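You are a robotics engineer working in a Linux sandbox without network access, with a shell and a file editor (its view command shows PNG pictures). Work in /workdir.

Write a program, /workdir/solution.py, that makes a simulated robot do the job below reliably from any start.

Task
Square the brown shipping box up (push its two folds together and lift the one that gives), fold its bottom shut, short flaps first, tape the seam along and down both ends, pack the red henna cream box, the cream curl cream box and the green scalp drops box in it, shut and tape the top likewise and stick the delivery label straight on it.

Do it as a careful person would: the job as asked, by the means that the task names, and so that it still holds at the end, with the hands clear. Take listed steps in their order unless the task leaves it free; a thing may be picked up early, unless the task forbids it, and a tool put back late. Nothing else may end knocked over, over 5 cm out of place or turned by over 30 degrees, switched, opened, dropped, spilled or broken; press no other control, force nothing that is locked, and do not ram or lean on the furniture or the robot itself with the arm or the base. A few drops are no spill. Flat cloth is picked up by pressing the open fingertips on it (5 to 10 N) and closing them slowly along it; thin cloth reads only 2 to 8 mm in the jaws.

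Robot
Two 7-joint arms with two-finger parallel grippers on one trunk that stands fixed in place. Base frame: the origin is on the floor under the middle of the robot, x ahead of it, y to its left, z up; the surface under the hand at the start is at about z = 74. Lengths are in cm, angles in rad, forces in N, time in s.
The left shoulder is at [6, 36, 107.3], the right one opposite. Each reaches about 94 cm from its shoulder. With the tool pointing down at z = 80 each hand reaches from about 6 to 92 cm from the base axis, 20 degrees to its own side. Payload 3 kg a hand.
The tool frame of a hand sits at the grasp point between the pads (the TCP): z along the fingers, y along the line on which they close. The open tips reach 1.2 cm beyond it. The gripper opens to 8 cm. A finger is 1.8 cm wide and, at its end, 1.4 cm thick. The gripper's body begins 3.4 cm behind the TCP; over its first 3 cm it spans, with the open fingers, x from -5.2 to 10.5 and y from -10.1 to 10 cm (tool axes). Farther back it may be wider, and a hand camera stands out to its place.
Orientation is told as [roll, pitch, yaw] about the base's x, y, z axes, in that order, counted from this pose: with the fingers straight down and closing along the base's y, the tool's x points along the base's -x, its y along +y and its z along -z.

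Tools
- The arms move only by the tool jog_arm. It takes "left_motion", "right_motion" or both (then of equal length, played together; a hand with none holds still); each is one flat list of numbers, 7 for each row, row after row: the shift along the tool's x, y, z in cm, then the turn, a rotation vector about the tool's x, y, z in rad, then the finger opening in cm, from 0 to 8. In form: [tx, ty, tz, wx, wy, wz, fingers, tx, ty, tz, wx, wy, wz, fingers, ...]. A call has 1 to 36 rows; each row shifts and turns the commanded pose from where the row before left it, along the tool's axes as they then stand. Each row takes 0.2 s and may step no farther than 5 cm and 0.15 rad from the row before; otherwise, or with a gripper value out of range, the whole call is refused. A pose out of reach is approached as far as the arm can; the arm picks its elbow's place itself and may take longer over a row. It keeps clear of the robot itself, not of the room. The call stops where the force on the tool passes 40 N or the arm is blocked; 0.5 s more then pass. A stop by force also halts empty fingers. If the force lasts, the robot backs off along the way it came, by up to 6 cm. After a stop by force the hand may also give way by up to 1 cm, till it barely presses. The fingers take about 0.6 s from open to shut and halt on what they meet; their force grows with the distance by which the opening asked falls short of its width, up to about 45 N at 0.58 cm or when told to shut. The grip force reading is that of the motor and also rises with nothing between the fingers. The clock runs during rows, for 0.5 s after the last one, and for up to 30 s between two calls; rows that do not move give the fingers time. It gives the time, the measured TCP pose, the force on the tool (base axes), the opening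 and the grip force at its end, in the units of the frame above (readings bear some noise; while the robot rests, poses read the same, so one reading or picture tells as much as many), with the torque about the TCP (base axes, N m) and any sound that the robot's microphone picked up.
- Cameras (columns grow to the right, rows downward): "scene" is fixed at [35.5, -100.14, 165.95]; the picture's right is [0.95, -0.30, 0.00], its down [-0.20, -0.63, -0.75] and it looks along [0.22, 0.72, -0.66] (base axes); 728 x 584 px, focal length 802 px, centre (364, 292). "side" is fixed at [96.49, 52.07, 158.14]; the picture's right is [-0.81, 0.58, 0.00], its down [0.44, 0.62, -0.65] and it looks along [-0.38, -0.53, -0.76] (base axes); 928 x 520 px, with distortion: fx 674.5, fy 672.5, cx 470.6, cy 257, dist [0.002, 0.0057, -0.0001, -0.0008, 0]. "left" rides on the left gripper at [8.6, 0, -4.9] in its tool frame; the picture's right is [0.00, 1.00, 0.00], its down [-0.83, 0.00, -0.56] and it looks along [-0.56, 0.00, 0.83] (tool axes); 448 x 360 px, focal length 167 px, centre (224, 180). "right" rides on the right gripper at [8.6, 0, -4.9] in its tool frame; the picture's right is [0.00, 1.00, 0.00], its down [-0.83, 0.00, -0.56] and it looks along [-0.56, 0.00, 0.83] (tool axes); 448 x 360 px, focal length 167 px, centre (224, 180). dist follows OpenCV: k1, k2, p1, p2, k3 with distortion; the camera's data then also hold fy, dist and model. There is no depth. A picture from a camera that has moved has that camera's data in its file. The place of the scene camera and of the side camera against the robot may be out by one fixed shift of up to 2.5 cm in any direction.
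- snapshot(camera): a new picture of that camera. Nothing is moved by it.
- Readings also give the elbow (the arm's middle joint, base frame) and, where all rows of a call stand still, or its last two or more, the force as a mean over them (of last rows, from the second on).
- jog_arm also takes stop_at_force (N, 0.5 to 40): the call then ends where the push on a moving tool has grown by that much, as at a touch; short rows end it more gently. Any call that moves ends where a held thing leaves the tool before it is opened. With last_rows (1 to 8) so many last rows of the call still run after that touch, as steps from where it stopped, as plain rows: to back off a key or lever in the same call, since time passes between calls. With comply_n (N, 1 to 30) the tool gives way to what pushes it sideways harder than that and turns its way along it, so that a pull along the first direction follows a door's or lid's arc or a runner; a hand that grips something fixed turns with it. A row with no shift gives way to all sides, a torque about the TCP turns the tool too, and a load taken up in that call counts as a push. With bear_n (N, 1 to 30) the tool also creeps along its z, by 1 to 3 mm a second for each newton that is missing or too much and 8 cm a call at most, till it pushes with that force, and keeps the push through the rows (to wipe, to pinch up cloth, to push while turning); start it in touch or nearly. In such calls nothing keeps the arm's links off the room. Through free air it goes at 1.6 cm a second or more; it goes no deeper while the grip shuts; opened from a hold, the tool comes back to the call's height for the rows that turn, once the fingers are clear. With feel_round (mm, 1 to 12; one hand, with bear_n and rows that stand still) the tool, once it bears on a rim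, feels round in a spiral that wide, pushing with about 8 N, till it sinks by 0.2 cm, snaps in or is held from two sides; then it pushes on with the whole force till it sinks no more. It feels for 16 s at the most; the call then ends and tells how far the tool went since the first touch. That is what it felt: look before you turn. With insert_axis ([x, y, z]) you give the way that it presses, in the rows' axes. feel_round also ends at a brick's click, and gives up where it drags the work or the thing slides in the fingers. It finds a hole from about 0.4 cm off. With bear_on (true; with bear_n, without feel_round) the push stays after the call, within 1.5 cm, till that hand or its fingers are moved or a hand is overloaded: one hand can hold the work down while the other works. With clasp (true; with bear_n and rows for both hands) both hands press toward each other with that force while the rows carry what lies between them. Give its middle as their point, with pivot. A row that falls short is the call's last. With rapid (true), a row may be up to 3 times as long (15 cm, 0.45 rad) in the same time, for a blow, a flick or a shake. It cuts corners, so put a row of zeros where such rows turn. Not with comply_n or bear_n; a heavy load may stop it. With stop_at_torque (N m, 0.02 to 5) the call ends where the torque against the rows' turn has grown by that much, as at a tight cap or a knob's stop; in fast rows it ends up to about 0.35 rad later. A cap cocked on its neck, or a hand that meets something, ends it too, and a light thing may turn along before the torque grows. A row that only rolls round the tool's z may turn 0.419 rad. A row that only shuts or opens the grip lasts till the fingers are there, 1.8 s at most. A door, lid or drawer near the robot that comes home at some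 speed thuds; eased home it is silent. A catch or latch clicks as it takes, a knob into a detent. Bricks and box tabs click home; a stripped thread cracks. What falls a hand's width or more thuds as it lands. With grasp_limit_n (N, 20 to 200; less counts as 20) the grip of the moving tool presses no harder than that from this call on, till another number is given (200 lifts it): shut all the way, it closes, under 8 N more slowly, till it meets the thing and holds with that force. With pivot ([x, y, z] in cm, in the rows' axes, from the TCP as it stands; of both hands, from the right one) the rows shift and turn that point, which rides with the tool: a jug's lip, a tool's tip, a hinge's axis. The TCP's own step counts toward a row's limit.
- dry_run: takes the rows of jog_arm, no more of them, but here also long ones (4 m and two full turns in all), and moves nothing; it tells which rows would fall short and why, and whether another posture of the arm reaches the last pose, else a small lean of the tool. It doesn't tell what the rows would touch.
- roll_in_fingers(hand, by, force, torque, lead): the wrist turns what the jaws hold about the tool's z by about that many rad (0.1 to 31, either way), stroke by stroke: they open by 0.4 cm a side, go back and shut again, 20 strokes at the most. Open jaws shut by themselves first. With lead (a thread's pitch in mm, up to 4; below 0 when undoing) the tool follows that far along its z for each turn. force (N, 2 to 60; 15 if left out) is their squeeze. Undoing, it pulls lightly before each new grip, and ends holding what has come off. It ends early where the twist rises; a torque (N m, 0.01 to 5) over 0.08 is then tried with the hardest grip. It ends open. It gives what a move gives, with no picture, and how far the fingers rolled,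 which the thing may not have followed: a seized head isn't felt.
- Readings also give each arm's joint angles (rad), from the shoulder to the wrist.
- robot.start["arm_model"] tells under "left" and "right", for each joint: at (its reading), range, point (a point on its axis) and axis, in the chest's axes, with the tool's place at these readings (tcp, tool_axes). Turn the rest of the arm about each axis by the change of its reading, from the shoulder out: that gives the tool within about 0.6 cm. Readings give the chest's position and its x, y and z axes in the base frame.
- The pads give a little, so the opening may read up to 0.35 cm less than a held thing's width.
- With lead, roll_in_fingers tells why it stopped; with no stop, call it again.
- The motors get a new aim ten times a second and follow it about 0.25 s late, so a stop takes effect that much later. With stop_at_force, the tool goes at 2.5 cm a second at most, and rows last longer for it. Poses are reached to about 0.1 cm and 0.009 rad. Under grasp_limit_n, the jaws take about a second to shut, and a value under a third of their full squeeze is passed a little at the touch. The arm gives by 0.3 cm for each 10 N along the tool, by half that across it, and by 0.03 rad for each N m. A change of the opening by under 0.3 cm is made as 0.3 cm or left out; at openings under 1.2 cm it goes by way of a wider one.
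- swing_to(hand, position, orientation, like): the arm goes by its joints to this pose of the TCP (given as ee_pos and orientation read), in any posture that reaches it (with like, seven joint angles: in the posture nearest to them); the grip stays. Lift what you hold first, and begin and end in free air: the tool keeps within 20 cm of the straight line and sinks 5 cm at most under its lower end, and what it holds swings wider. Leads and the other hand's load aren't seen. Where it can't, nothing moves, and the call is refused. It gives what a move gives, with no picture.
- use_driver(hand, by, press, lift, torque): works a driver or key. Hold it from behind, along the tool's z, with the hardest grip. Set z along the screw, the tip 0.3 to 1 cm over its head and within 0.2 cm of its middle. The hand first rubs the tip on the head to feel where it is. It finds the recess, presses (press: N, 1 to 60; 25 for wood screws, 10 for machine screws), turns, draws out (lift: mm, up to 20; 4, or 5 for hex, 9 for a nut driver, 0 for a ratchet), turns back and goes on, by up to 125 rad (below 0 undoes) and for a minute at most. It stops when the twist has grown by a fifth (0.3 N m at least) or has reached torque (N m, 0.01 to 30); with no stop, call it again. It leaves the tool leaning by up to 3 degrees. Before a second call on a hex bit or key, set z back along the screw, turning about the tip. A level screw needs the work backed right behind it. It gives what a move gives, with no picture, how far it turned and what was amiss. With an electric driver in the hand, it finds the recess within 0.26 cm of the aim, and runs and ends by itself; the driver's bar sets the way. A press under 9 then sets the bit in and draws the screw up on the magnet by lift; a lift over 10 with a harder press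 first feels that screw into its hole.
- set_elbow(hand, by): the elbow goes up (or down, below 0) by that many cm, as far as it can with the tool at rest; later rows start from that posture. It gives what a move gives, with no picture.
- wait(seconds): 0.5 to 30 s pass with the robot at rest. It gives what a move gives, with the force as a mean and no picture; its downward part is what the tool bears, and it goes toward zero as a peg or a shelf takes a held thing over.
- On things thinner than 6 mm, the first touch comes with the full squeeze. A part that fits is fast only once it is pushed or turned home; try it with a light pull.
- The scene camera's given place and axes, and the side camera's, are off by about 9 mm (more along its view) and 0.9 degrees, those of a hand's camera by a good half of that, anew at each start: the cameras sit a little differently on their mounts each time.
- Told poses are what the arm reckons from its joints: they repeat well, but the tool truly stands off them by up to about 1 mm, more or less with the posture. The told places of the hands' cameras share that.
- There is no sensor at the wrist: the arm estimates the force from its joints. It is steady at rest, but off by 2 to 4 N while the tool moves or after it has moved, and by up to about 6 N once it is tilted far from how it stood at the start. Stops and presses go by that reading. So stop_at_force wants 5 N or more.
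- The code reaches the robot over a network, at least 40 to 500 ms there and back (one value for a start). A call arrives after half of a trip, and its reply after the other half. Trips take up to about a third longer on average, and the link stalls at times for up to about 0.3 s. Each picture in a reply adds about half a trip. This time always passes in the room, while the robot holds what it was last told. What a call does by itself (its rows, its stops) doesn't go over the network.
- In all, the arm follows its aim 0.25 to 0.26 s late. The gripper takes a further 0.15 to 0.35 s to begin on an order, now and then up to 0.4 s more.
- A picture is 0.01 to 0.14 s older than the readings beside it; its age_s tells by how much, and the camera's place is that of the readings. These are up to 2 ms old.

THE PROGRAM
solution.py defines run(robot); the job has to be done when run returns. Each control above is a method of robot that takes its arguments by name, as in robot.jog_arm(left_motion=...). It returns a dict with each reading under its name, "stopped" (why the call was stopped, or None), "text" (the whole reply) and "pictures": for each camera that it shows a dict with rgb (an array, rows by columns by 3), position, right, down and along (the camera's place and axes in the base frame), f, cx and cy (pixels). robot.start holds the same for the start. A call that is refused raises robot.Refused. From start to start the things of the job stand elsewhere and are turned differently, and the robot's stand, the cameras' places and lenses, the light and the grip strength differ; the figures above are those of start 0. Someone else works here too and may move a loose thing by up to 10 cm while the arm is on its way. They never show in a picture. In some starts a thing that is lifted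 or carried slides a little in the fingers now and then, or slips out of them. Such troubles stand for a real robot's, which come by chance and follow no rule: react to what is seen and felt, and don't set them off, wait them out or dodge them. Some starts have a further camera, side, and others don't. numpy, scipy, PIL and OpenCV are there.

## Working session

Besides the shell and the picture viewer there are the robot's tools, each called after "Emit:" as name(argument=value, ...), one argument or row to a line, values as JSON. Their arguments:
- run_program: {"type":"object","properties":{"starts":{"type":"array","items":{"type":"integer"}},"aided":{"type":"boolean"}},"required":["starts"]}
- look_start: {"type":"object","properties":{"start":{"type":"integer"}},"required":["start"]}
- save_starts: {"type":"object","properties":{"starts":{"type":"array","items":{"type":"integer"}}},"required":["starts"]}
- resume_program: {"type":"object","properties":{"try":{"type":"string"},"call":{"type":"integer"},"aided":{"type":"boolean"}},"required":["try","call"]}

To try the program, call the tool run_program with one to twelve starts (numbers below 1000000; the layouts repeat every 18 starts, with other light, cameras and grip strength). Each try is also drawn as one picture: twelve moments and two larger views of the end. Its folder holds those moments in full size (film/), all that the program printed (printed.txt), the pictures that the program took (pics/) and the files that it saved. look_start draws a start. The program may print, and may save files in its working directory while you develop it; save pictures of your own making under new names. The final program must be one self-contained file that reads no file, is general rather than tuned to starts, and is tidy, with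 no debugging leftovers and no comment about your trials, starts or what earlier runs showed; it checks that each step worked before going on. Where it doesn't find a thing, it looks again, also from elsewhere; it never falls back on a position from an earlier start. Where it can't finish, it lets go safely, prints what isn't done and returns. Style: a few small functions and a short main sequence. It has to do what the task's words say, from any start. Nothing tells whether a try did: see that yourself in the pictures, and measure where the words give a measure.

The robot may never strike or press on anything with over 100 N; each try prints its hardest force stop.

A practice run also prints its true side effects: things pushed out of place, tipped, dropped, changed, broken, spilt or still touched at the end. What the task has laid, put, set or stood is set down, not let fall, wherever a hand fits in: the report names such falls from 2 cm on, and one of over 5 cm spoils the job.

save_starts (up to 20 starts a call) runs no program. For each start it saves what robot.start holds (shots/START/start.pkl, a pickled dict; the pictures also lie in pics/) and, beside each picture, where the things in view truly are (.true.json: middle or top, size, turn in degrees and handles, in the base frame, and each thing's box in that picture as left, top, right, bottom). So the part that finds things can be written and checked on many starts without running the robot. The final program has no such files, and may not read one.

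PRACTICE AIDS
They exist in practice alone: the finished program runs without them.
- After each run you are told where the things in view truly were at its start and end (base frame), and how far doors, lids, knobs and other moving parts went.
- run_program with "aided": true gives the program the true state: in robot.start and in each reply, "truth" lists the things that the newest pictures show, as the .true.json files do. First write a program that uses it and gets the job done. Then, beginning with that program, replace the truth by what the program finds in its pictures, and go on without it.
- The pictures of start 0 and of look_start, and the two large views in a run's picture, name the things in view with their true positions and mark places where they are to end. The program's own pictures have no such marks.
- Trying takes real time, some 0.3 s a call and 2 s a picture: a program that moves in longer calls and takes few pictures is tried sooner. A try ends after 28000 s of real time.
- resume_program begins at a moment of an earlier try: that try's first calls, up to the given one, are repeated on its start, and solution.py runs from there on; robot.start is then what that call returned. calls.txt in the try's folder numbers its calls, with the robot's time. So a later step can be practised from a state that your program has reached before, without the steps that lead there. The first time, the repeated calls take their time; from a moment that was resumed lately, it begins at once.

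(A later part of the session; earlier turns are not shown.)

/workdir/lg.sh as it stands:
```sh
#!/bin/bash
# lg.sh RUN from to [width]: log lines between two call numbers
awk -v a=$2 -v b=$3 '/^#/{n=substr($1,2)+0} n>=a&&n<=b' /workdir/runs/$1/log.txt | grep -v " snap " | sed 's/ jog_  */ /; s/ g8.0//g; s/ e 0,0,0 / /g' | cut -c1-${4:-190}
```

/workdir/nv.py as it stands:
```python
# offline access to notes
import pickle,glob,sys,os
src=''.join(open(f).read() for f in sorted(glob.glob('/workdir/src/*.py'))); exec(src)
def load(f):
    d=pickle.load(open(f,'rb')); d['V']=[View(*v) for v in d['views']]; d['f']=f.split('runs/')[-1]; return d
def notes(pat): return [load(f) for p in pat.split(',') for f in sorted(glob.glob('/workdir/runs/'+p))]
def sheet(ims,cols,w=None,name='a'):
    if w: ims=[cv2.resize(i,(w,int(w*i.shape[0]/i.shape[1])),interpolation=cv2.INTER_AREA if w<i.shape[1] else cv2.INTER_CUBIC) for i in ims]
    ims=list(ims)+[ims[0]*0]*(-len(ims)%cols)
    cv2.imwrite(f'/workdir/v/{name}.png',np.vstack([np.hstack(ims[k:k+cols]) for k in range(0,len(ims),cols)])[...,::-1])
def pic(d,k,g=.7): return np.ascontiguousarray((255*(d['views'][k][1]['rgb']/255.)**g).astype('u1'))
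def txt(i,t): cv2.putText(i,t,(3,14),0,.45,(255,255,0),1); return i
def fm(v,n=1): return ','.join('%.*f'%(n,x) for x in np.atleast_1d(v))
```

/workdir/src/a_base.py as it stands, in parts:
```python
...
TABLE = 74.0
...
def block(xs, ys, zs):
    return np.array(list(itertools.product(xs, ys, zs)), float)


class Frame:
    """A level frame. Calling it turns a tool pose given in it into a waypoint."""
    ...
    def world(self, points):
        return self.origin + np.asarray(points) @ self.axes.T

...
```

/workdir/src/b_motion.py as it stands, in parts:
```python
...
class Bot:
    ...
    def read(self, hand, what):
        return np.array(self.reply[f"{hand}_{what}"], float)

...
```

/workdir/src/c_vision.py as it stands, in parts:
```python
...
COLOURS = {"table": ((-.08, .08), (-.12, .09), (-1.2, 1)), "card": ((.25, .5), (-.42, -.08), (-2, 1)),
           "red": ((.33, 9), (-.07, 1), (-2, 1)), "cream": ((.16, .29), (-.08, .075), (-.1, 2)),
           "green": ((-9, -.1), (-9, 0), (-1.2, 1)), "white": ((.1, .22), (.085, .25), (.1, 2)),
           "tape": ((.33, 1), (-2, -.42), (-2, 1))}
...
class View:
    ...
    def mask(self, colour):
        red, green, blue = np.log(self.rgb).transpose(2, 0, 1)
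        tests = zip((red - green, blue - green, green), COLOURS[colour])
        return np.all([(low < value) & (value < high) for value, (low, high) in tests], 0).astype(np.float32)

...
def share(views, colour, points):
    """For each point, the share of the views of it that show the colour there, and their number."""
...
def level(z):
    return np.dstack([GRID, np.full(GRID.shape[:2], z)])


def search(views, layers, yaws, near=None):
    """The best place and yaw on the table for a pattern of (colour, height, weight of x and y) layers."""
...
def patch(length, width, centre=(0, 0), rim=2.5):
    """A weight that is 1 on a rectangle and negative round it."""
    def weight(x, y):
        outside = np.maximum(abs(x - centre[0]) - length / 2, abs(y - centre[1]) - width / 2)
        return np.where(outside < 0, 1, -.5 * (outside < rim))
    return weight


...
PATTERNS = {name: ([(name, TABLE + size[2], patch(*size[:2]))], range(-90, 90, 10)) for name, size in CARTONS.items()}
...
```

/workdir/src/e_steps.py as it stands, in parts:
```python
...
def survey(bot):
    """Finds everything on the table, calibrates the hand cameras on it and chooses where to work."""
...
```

View /workdir/v/a.png

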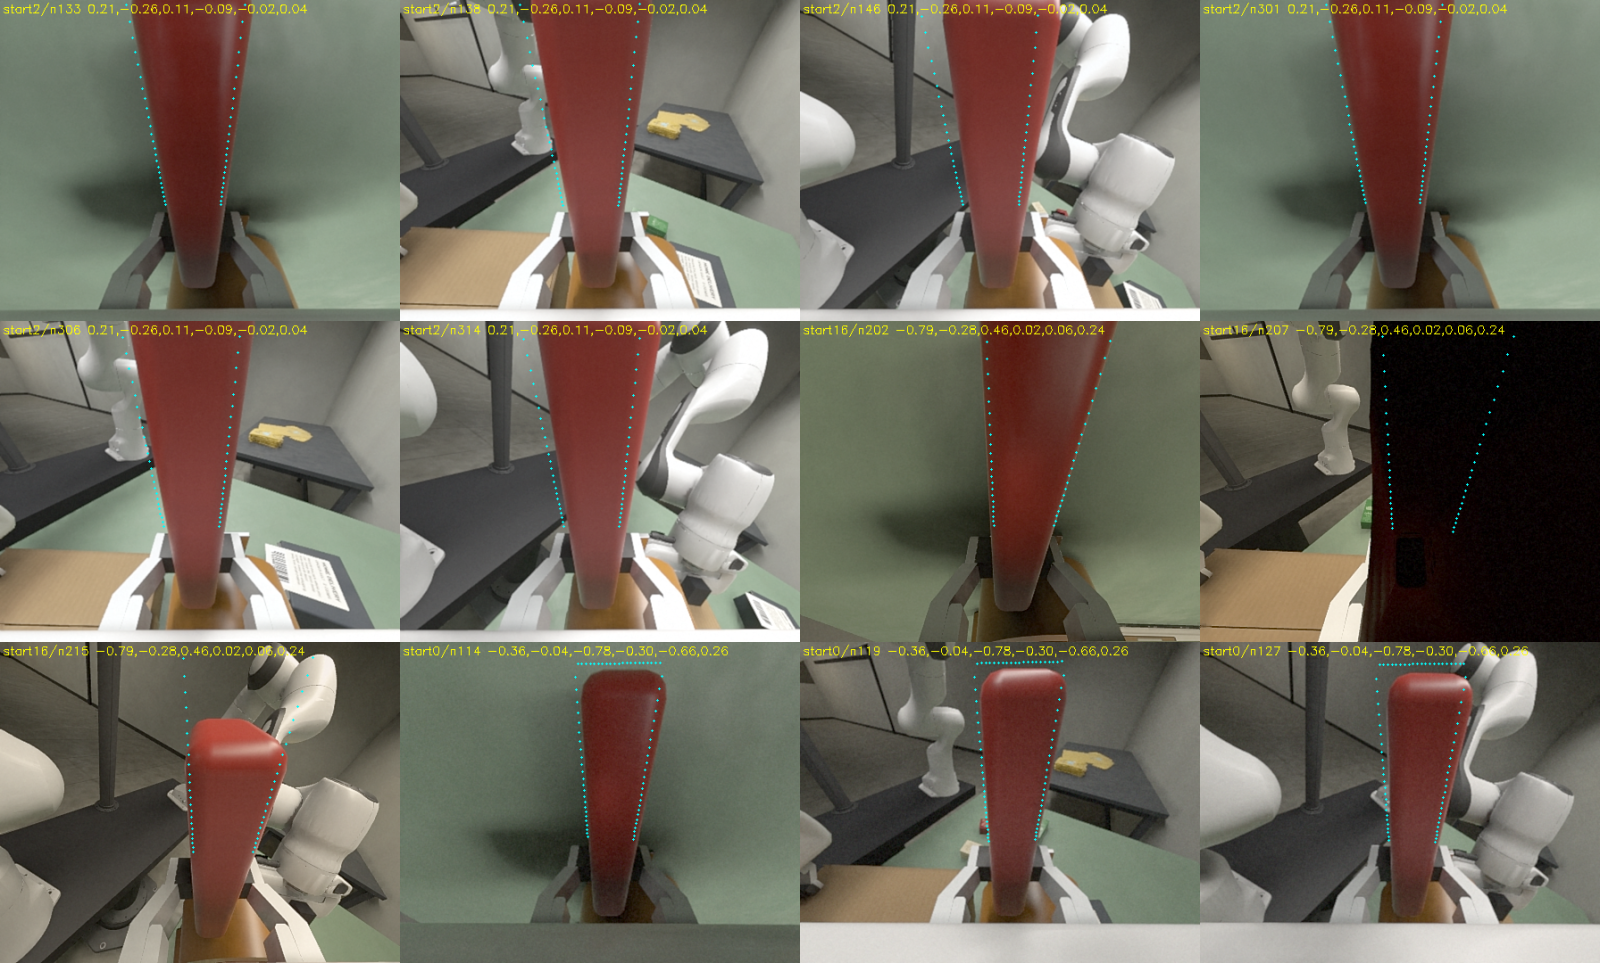

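```bash
cd /workdir; cat > t.py <<'E'
exec(open('nv.py').read())
def handle_widths(view):
    _, labels = cv2.connectedComponents(view.mask("red")[:int(view.limit[1])].astype(np.uint8))
    handle = labels == max(np.median(labels[-40:, 218:230]), .5)
    return (np.maximum.accumulate(handle, 1) & np.maximum.accumulate(handle[:, ::-1], 1)[:, ::-1]).sum(1)
def w2(view):
    return view.mask("red")[:200,110:350].sum(1)
D=notes('059_start2/n*_gun*,059_start16/n*_gun*,057_start0/n*_gun*')
ims=[]
for k,d in enumerate(D):
    v=d['V'][0]; w=w2(v)
    if k%3==0: w0=w
    print(d['f'],int(w.sum()),'%.3f'%(abs(w-w0).sum()/w0.sum()))
    ims.append(np.dstack([v.mask('red')*255]*3).astype('u1'))
sheet(ims,5,240)
E
python3 t.py; ./lg.sh 059_start13 0 999 230 | grep -A12 "== 3" | cut -c1-330 | head -40
```

```text
059_start2/n133_gun.pkl 17306 0.000
059_start2/n138_gun.pkl 21942 0.268
059_start2/n146_gun.pkl 21765 0.263
059_start2/n301_gun.pkl 18500 0.000
059_start2/n306_gun.pkl 22089 0.194
059_start2/n314_gun.pkl 22265 0.204
059_start16/n202_gun.pkl 15966 0.000
059_start16/n207_gun.pkl 35 0.998
059_start16/n215_gun.pkl 11402 0.734
057_start0/n114_gun.pkl 11249 0.000
057_start0/n119_gun.pkl 13850 0.232
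057_start0/n127_gun.pkl 13394 0.205
057_start0/n279_gun.pkl 10680 0.000
057_start0/n284_gun.pkl 13369 0.252
057_start0/n292_gun.pkl 12651 0.214
== 3 standing the box call 88 t 147
#89 stand_up:833 |l 37.0,-14.7,108.0 e 0,0.1,0.1 F -1,0,0 g6.0 |r 48.0,-48.0,108.0 F -1,2,0 || W=77 fb=-3 lb=23 B 51.5,-16.5,74.4 y-80 t1
#90 stand_up:834 |l 37.0,-22.8,104.1 e 0.9,0.2,12.8 F 2,-2,2 g6.0 q1.0,0.4,0.3,1.8,-1.3,1.3,0.6 !! left hand out of reach, approached as far as the arm can: row 9 (row 9: the arm would meet the other arm; short by 2.4 cm and 0.087
XX go:165 <- stand_up:834 Trouble('a pose is out of reach')
#92 let_go:1127 |l 36.9,-22.7,104.1 e 4.2,0.8,-2.3 F 2,-2,2 g6.0 q1.0,0.4,0.3,1.8,-1.3,1.3,0.6 |r 48.0,-48.0,109.2 e 0,0,-3.8 F 0,2,1 q0,-0.4,-0.2,2.4,-0.1,1.1,-0.2 !! left hand out of reach, approached as far as the arm can: row 
#93 let_go:1127 |l 36.9,-22.7,104.1 e 4.4,0.7,-2.3 F 2,-2,2 g6.0 q1.0,0.4,0.3,1.8,-1.3,1.3,0.6 |r 48.0,-48.0,110.5 e 0,0,-3.7 F 0,3,0 q0,-0.4,-0.2,2.4,-0.1,1.1,-0.2 !! left hand out of reach, approached as far as the arm can: row 
#94 watch:646 |l 36.8,-22.7,107.2 e -0.1,0,0 F 3,-3,2 g6.0 |r 48.0,-48.0,110.5 F 0,3,0
#95 watch:647 |l 48.9,3.3,111.2 e -0.2,0,0 F -3,0,1 |r 48.9,-39.8,111.2 e -0.1,0,0 F -2,2,2 || W=77 lb=23 B 51.5,-16.5,74.4 y-80 t1
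    box None 52.0,-18.2,-80.0,12.5,23.8,0.2,1.1,-4.0 q0.90 err 0.2,0.1,0,-0.2
#98 stand_up:833 |l 36.9,-14.8,107.9 e -0.1,-0.1,0 F 0,1,-1 g6.0 |r 47.9,-48.0,108.0 e -0.1,0,0 F 0,1,1 || W=77 fb=-3 lb=23 B 51.5,-16.5,74.4 y-80 t1
#99 stand_up:834 |l 36.9,-22.8,104.0 e 0.9,0.1,12.8 F 0,-1,4 g6.0 q1.1,0.4,0.3,1.8,-1.3,1.3,0.6 !! left hand out of reach, approached as far as the arm can: row 9 (row 9: the arm would meet the other arm; short by 2.6 cm and 0.105
XX go:165 <- stand_up:834 Trouble('a pose is out of reach')
#101 let_go:1127 |l 36.6,-22.8,104.2 e 4.0,0.8,-2.1 F 1,-2,1 g6.0 q1.1,0.4,0.3,1.8,-1.3,1.3,0.6 |r 48.0,-48.0,109.2 e 0,0,-3.8 F -1,3,0 q0,-0.4,-0.2,2.4,-0.1,1.1,-0.2 !! left hand out of reach, approached as far as the arm can: ro
```

View /workdir/v/a.png

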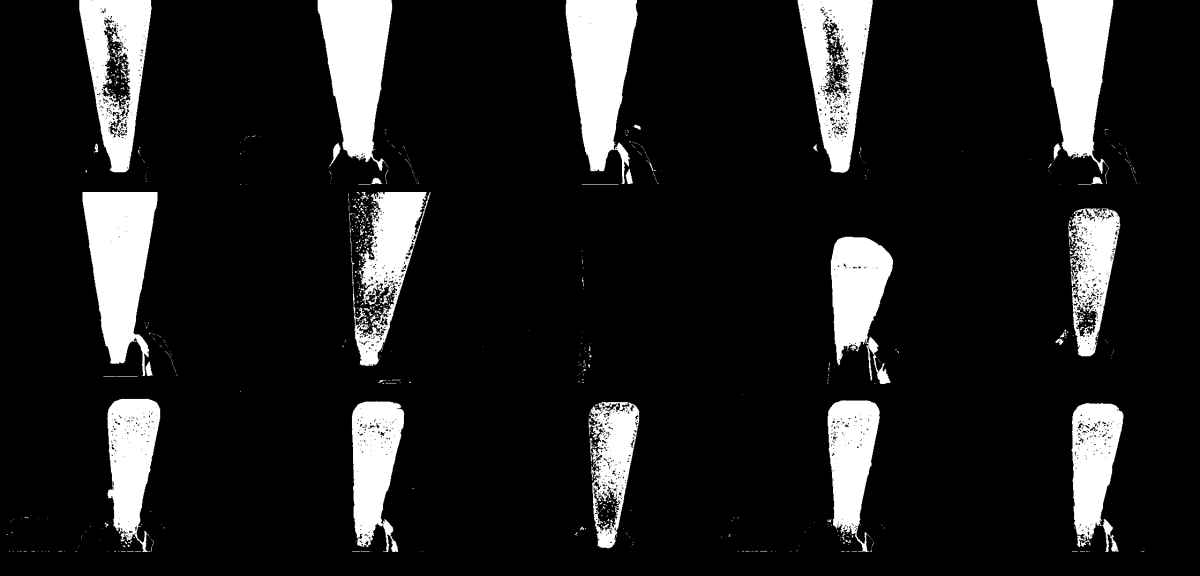

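```bash
cd /workdir; cat > t.py <<'E'
exec(open('nv.py').read())
D=notes('059_start2/n*_gun*,059_start16/n*_gun*,057_start0/n*_gun*')
for lo,b in ((.33,-.12),(.45,-.2),(.55,-.3)):
  COLOURS['handle']=((lo,9),(b,9),(-9,9)); out=[]
  for k,d in enumerate(D):
    v=d['V'][0]; w=v.mask("handle")[:200,110:350].sum(1)
    if k%3==0: w0=w; out.append('| %d'%w.sum())
    else: out.append('%.3f'%(abs(w-w0).sum()/w0.sum()))
  print(*out)
E
python3 t.py; sed -n 1,52p runs/059_start16/log.txt | grep -E "fit|XX|work"; python3 - <<'E'
exec(open('/workdir/nv.py').read())
D=notes('059_start16/n015*,059_start16/n035*')
for d in D:
    V=d['V']
    for name in ('label',):
        print(search(V,*PATTERNS[name]), d['true']['label'])
d=D[0]; V=d['V']
ims=[]
for d in D:
  V=d['V']
  m=share(V,'white',level(TABLE+7.5))[0]; ims.append(np.dstack([m*255]*3).astype('u1'))
  m=share(V,'table',level(TABLE))[0]; ims.append(np.dstack([m*255]*3).astype('u1'))
V=D[0]['V']
ims=[cv2.resize(i,(448,360)) for i in ims]+[pic(D[0],k) for k in (0,4,2,6)]
sheet(ims,4,400)
E
```

```text
| 21325 0.031 0.026 | 21473 0.032 0.037 | 20674 0.660 0.597 | 12956 0.090 0.072 | 12422 0.097 0.085
| 21317 0.019 0.016 | 21568 0.015 0.020 | 23262 0.747 0.582 | 13309 0.051 0.041 | 12855 0.056 0.047
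| 21130 0.018 0.017 | 21371 0.015 0.022 | 22826 0.883 0.584 | 13169 0.048 0.051 | 12749 0.052 0.057
    fit green 77.8,7.3,78.1 q0.95 err -0.03,-0.07,-0.87 t4.1
    fit cream 57.1,3.1,9.3 q0.96 err 0.04,-0.16,0.32 t4.1
    fit red 61.1,-10.7,-4.6 q0.85 err 0.05,-0.01,0.40 t4.1
    fit flat 70.0,-40.4,-71.8 q0.84 err 0.15,-0.26,-0.02 t4.1
    fit label 98.6,-37.6,38.4 q0.17 err 12.35,-29.33,26.39 t4.1
    fit gun 62.0,-70.4,-7.8 q0.90 err 0.21,0,0.22 t4.1
XX survey:614 Trouble('not everything on the table was recognised')
    fit green 77.8,7.3,77.7 q0.98 err -0.01,-0.07,-1.27 t3.9
    fit cream 57.1,3.1,9.2 q0.96 err 0.03,-0.17,0.24 t3.9
    fit red 61.2,-10.7,-5.0 q0.87 err 0.06,0.03,0.01 t3.9
    fit flat 70.0,-40.3,-71.8 q0.85 err 0.17,-0.24,-0.02 t3.9
    fit label 86.1,-8.2,12.6 q1.00 err -0.12,0.06,0.56 t3.9
    fit gun 62.0,-70.4,-8.2 q0.92 err 0.21,0.02,-0.21 t3.9
    work 54.0,-14.0,-19.0
(array([ 99.5, -38.5,  40. ]), np.float32(0.7454508)) [86.2 -8.3 12. ]
(array([86. , -8.5, 10. ]), np.float32(0.8604931)) [86.2 -8.3 12. ]
```

View /workdir/v/a.png

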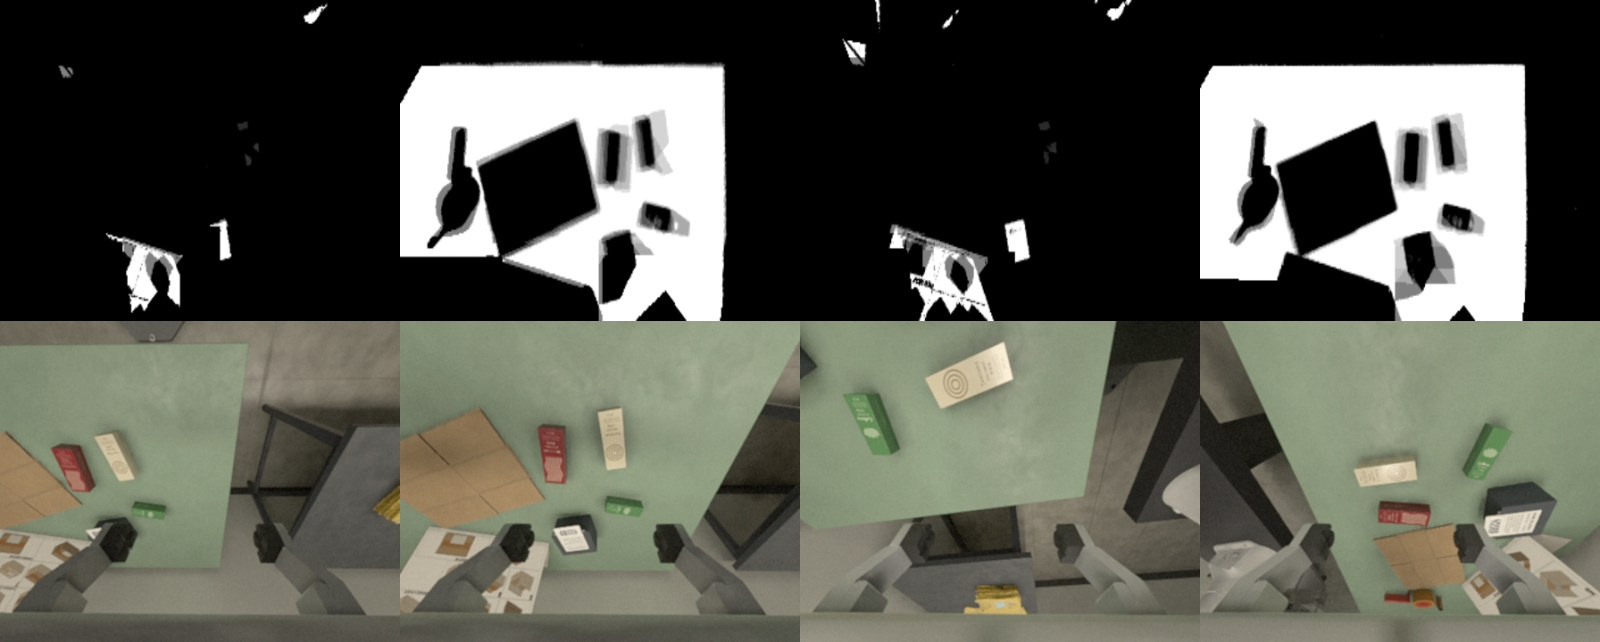

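```bash
cd /workdir; cat sv.py | head -30; ls runs/*/n*survey.pkl | wc -l; ls runs/048*/survey.pkl | wc -l; python3 - <<'E'
exec(open('/workdir/nv.py').read())
D=notes('05[4-9]_start*/n01[5]*survey.pkl'); seen=set()
COLOURS['dark']=((-9,9),(-9,9),(-9,-.8))
P2=([("white", TABLE + 7.5, patch(11.4, 7.6, rim=2)),("dark", TABLE+7.3, lambda x, y: 1. * (abs(x - 2.6) < 6) * (abs(abs(y) - 4.9) < 1))], range(-90, 90, 10))
for d in D:
    s=d['f'].split('/')[0].split('_')[1]
    if s in seen: continue
    seen.add(s); V=d['V']
    a=search(V,*PATTERNS['label']); b=search(V,*P2)
    print(s,fm(a[0]),'%.2f'%a[1],'|',fm(b[0]),'%.2f'%b[1],'| true',fm(d['true']['label']))
E
```

```text
from util import *
from scipy.spatial.transform import Rotation as _R
def survey_data(s):
    V=pickle.load(open(glob.glob(f'/workdir/runs/*_start{s}/survey.pkl')[0],'rb'))
    for v in V: v['pic']['fingertips']=np.array(v['pos'])+_R.from_euler('xyz',v['ori']).as_matrix()@np.diag([-1.,1,-1])@[1,0,1.2]
    return V
def struth(V):
    T={}
    for v in V:
        for t in v['truth'] or []: T[t['name']]=t
    return T
def flat_truth(T):
    a,b=[np.array(T['brown shipping box %s wall'%k]['centre'][:2]) for k in ('left','back')]; d=(b-a)/np.linalg.norm(b-a)
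    return np.r_[a+12*d,np.degrees(np.arctan2(d[1],d[0]))]
16
9
start0 74.5,3.5,30.0 0.83 | 48.5,53.5,60.0 0.50 | true 75.4,3.5,32.0
start13 68.5,0.0,0.0 0.77 | 48.5,54.5,-60.0 0.50 | true 68.7,-0.5,2.0
start5 89.0,1.0,0.0 0.85 | 19.5,30.0,-10.0 0.56 | true 85.9,1.9,2.0
start14 68.5,7.5,10.0 0.83 | 68.5,7.5,10.0 0.51 | true 68.4,7.3,10.0
start16 99.5,-38.5,40.0 0.75 | 50.5,49.5,-70.0 0.50 | true 86.2,-8.3,12.0
start2 81.0,10.5,10.0 0.86 | 48.0,52.0,60.0 0.50 | true 80.2,10.6,13.0
```

```bash
cd /workdir; grep -hE "^    box|XX|==" runs/059_start16/log.txt | cut -c1-150 | head -24; grep -hE "^    box|XX|==" runs/059_start2/log.txt | cut -c1-150; cat kin.py | tail -25
```

```text
== 0 finding the things call 0 t 0
XX survey:614 Trouble('not everything on the table was recognised')
== 1 making room call 35 t 42
== 2 squaring up call 106 t 150
    box None 58.6,-13.6,-91.9,11.8,24.9,2.7,0.9,-4.9 q0.91 err 0.3,-0.1,0.1,-0.3
== 3 standing the box call 127 t 192
    box 92.65 53.8,-13.8,-24.7,14.3,23.2,0.3,-0.2,-2.9 q0.68 err 0,-0.1,0.3,0.4
== 4 folding the bottom call 139 t 219
    box 92.65 53.8,-13.8,-24.6,14.6,23.4,0.5,0,-2.8 q0.66 err 0,-0.1,0.4,0.7
    box 92.65 53.9,-14.3,-26.5,2.0,90.0,89.6,1.6,0.2 q0.72 err 0,-0.1,-0.5,-0.7
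    box 92.65 53.9,-14.1,-27.6,0.8,90.0,89.1,6.7,44.4 q0.66 err 0.1,0,-0.6,-0.7
XX fold_flaps:897 Trouble('the long flaps were not folded')
    box 92.65 53.8,-14.2,-26.7,1.1,90.0,88.6,46.0,44.4 q0.70 err 0,-0.1,0.3,-0.3
    box 92.65 53.9,-14.2,-25.8,1.5,90.0,88.7,49.8,48.3 q0.71 err 0,-0.1,0.2,-0.3
== 5 taping the bottom call 179 t 291
    box 92.65 53.9,-14.2,-25.8,1.3,90.0,88.6,50.0,48.3 q0.70 err 0,-0.1,0.2,-0.5
    box 92.65 52.1,-15.0,30.5,2.6,90.0,88.6,49.9,48.6 q0.71 err 0,0,0.5,0.4
    box 92.65 64.8,-23.8,12.2,1.4,90.0,88.8,-3.4,6.9 q0.09 err -22.3,22.7,-16.8,-0.4
    box 92.65 77.8,-33.9,60.8,11.0,90.0,88.7,8.9,2.2 q0.12 err -9.3,12.6,31.8,9.2
XX find_box:664 <- check_tape:1033 <- tape:1018 Trouble('the box was not recognised')
    box 92.65 64.8,-24.1,11.2,0.4,90.0,88.8,-1.0,11.4 q0.10 err -22.2,22.4,-17.8,-1.5
    box 92.65 77.7,-35.1,65.9,7.8,90.0,88.6,89.3,85.6 q0.10 err -9.4,11.4,36.9,5.9
XX find_box:664 <- bring_box:924 <- tape:1000 Trouble('the box was not recognised')
    box 92.65 64.4,-23.5,4.0,1.3,90.0,88.7,-6.5,15.3 q0.10 err -22.6,23.0,-25.0,-0.5
== 0 finding the things call 0 t 0
== 1 making room call 15 t 17
== 2 squaring up call 55 t 91
    box None 57.6,-4.3,-102.4,13.1,19.9,4.4,2.0,-4.7 q0.80 err 0.2,0,0.6,-0.5
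== 3 standing the box call 76 t 133
    box 92.65 53.5,-13.8,-25.2,16.2,20.6,0.3,-0.3,-0.5 q0.63 err 0,-0.1,-0.2,-0.1
== 4 folding the bottom call 88 t 161
    box 92.65 53.5,-13.8,-25.1,16.2,20.7,0.1,-3.2,-0.1 q0.63 err 0,-0.1,-0.1,-0.1
    box 92.65 52.8,-13.8,-27.6,1.5,90.0,89.3,-3.1,0.8 q0.77 err 0.1,0,-0.6,-0.9
    box 92.65 52.7,-13.9,-27.3,2.2,90.0,89.1,47.5,61.2 q0.73 err -0.1,-0.2,0.7,0.6
== 5 taping the bottom call 110 t 205
    box 92.65 52.7,-13.9,-27.3,2.1,90.0,88.9,47.6,61.1 q0.71 err -0.1,-0.2,0.7,0.5
    box 92.65 52.9,-14.7,30.6,2.8,90.0,89.4,46.7,46.7 q0.84 err 0,0,0.6,0.5
    box 92.65 53.0,-14.4,31.0,2.6,90.0,89.4,87.7,88.3 q0.83 err 0,0,0,0.1
== 6 turning the box over call 162 t 314
    box 92.65 53.0,-14.4,31.0,2.5,90.0,89.5,87.1,88.5 q0.82 err 0,0,0,0
    box 92.65 53.2,-13.7,-20.4,1.1,90.2,89.4,87.9,88.1 q0.70 err 0.1,0,-1.4,-1.2
    box 84.25 54.1,-14.0,-23.0,-3.2,-0.6,-0.5,-0.2,1.1 q0.76 err 0,0,0,-0.8
== 7 packing the green carton call 193 t 371
    box 84.25 54.1,-13.9,-23.2,-3.4,0.2,-0.8,-1.3,0.8 q0.72 err 0,0.1,-0.2,-1.0
== 8 packing the cream carton call 214 t 407
    box 84.25 54.1,-13.9,-23.1,-3.3,0.1,-0.5,-0.8,0.2 q0.75 err 0,0.1,-0.1,-0.9
== 9 packing the red carton call 235 t 439
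    box 84.25 53.7,-13.8,-23.2,-3.1,-0.7,-2.0,-0.3,-0.1 q0.77 err 0,0,-0.2,-1.0
== 10 folding the top call 256 t 472
    box 84.25 53.7,-13.8,-23.4,-3.0,-1.4,-2.1,-1.8,0.5 q0.74 err 0,0,-0.4,-1.0
    box 84.25 53.8,-13.8,-23.3,-2.5,90.0,90.0,0.4,1.8 q0.93 err 0,0,-0.3,-0.4
    box 84.25 53.7,-13.7,-23.6,-2.0,90.0,90.0,46.7,46.0 q0.88 err 0,0.1,-0.6,-0.7
== 11 taping the top call 278 t 517
    box 84.25 53.7,-13.7,-23.5,-2.0,90.0,90.0,46.7,45.9 q0.88 err 0,0.1,-0.5,-0.7
    box 84.25 52.9,-14.6,30.3,-1.3,90.0,90.0,46.7,45.9 q0.85 err 0,0,0.3,-0.5
    box 84.25 52.9,-14.5,30.3,-1.2,90.0,89.8,87.1,90.0 q0.91 err 0,0,0.3,-0.4
== 12 the label call 330 t 624
    box 84.25 52.9,-14.5,30.3,-1.0,89.9,90.1,87.0,89.9 q0.91 err 0,0,0.3,-0.1
    box 84.25 53.2,-13.7,-25.4,-1.9,90.0,89.9,90.0,87.7 q0.93 err 0.1,0,-0.4,-0.7
    box 84.25 53.2,-13.8,-25.0,-1.9,90.1,89.7,90.0,88.1 q0.92 err 0,0,0,-0.4
        q=np.array(q,float)
        for k in range(it):
            x,X,P,W=s.fk(q); e=np.r_[(p-x)/50,Rot.from_matrix(R@X.T).as_rotvec()]
            J=np.vstack([np.cross(W,x-P).T/50,W.T]); Jp=J.T@np.linalg.inv(J@J.T+1e-3*np.eye(6))
            dq=Jp@e
            if pref is not None and k<it-10: dq+=(np.eye(7)-Jp@J)@(0.2*(pref-q))
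            elif np.linalg.norm(e)<1e-4: break
            q=np.clip(q+dq*min(1,0.4/max(np.abs(dq).max(),1e-9)),s.rng[:,0],s.rng[:,1])
        x,X,P,W=s.fk(q); return q,np.linalg.norm(p-x)+50*Rot.from_matrix(R@X.T).magnitude()
    def margin(s,q): return np.minimum(q-s.rng[:,0],s.rng[:,1]-q).min()
    def solutions(s,p,R,n=30,seed=0):
        g=np.random.default_rng(seed); out=[]
        for i in range(n):
            q=np.array([0,0.3,0,2,0,0.9,-0.8])+g.uniform(-1,1,7)*A(1,.6,1,.6,2.5,1,2.5); q=np.clip(q,s.rng[:,0],s.rng[:,1])
            q,e=s.ik(p,R,q,60,pref=A(0,0.3,0,1.8,0,1.2,-0.8))
            if e<0.1 and not any(np.abs(q-o).max()<0.5 for o in out): out.append(q)
        return sorted(out,key=lambda q:-s.margin(q))
ARM={h:Arm(h) for h in ('left','right')}
def frame(z,x):
    z=np.array(z,float); z/=np.linalg.norm(z); x=np.array(x,float); x=x-z*(x@z); x/=np.linalg.norm(x); return np.column_stack([x,np.cross(z,x),z])
def show(h,p,R,n=20):
    a=ARM[h]; S=a.solutions(np.array(p,float),R,n)
    print(h,fm(p),'z',fm(R[:,2]),'x',fm(R[:,0]))
    for q in S[:3]:
        P=a.fk(q)[2]; print('    q',fm(q,2),'m %.2f'%a.margin(q),'elbow',fm(P[3],0),'wrist',fm(P[5],0))
```

```bash
cd /workdir; cat pl.py | head -60; for s in 13 14; do grep -E "==|box None|XX" runs/059_start$s/log.txt | head -7; done; grep -E "box None" runs/058*/log.txt runs/057*/log.txt | head
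```

```text
import sys,time
from sv import *
exec(''.join(open('src/'+f).read() for f in ('a_base.py','b_motion.py','c_vision.py','d_plan.py','e_steps.py')))
f=lambda v:','.join('%.0f'%x for x in v)
class B: pass
def draw(im,pose,fp,col):
    for a,b,c,d in fp:
        q=Frame(*pose[:3]).world([(a,c,0),(b,c,0),(b,d,0),(a,d,0)])[:,:2]
        cv2.polylines(im,[((q-CORNER)/CELL*1.5).astype(int)[:,::-1].copy()],True,col,1)
def plan(s,pics):
    bot=B(); bot.attempt=0; bot.mount={h:np.zeros(6) for h in HANDS}
    globals()['tour']=lambda b,l:pics
    t=time.time(); survey(bot); path=choose_flat_path(bot); zone=work_zone(bot,path)
    im=np.dstack([(bot.table>0)*80+(bot.room>0)*60+zone*40]*3).astype('u1'); im=cv2.resize(im,None,fx=1.5,fy=1.5)
    for p in path[[0,7,14]]: draw(im,p,FLAT,(255,160,0))
    draw(im,path[-1],SQUARING_HANDS,(255,255,0)); draw(im,bot.work,FLIPPING,(0,0,255)); draw(im,bot.place['label'],FEEDER+LABEL_HAND,(255,255,255))
    o=''
    for n in CARTONS: draw(im,bot.place[n],carton_print(n),(255,0,0))
    for k in range(4):
        w=[n for n in CARTONS if crowding(clearance(zone), bot.place[n], carton_print(n), .7)]
        if not w: break
        n=max(w,key=lambda name: bot.place[name][1] + 99 * choose_grasp(bot, name)[1])
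        if not choose_grasp(bot,n)[1]: o+=' NUDGE '+f(choose_nudge(bot,n)-bot.place[n])
        bot.place[n]=choose_parking(bot,n,zone); o+=' %s>%s'%(n,f(bot.place[n])); draw(im,bot.place[n],carton_print(n),(0,255,0))
    for n in CARTONS:
        if not choose_grasp(bot,n)[1]: o+=' late NUDGE %s '%n+f(choose_nudge(bot,n)-bot.place[n])
    print(s,'t%.1f'%(time.time()-t),'work',f(bot.work),'path',f(path[0]),f(path[7]),f(path[-1]),'crowd %.1f'%crowding(bot.room,path,FLAT,0).max(),o)
    im=im[::-1,::-1].copy(); cv2.putText(im,str(s),(4,16),0,.6,(255,255,0),2); return im
if __name__=='__main__':
    ims=[]
    for s in map(int,sys.argv[1:]):
        ims.append(plan(s,[(v['hand'],v['pic']) for v in survey_data(s)]))
    save('a',grid(ims,3))
== 0 finding the things call 0 t 0
== 1 making room call 15 t 14
== 2 squaring up call 67 t 106
    box None 52.0,-18.2,-79.9,12.7,23.8,-0.1,1.1,-4.2 q0.90 err 0.2,0.1,0.1,0
== 3 standing the box call 88 t 147
XX go:165 <- stand_up:834 Trouble('a pose is out of reach')
    box None 52.0,-18.2,-80.0,12.5,23.8,0.2,1.1,-4.0 q0.90 err 0.2,0.1,0,-0.2
== 0 finding the things call 0 t 0
== 1 making room call 15 t 16
== 2 squaring up call 59 t 100
    box None 54.8,-13.0,-82.3,12.3,24.7,2.2,-0.3,-3.9 q0.88 err 0.2,0,-0.3,-0.2
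== 3 standing the box call 80 t 147
XX go:165 <- stand_up:834 Trouble('a pose is out of reach')
    box None 54.8,-13.0,-82.2,12.4,24.9,2.7,-1.4,-4.6 q0.84 err 0.2,0.1,-0.2,-0.1
```

```bash
cd /workdir; cat > t.py <<'E'
exec(open('nv.py').read())
D=notes('059_start2/n*_label*,057_start0/n*_label*,059_start2/n*_packed*,057_start0/n*_packed*')
ims=[txt(pic(d,0),d['f']) for d in D]
for d in D[:4]:
    V=d['V']; lab=d['place']['label']
    print(d['f'],[fm(x,2) for x in share(V,'white',Frame(*lab,TABLE+7.5).world(block((-2,0,2,4),(-2.5,2.5),(0,))))])
sheet(ims,5,320)
E
python3 t.py
```

```text
059_start2/n349_label.pkl ['0.00,0.00,0.00,0.00,0.00,0.00,0.00,0.00', '1.00,1.00,1.00,1.00,1.00,1.00,1.00,1.00']
059_start2/n355_label.pkl ['0.00,0.00,0.00,0.00,0.00,0.00,0.00,0.00', '0.00,0.00,0.00,0.00,0.00,0.00,0.00,0.00']
057_start0/n321_label.pkl ['0.00,0.00,0.00,0.00,0.00,0.00,0.00,0.00', '1.00,1.00,1.00,1.00,1.00,1.00,1.00,1.00']
057_start0/n327_label.pkl ['0.00,0.00,0.00,0.00,0.00,0.00,0.00,0.00', '0.00,0.00,0.00,0.00,0.00,0.00,0.00,0.00']
```

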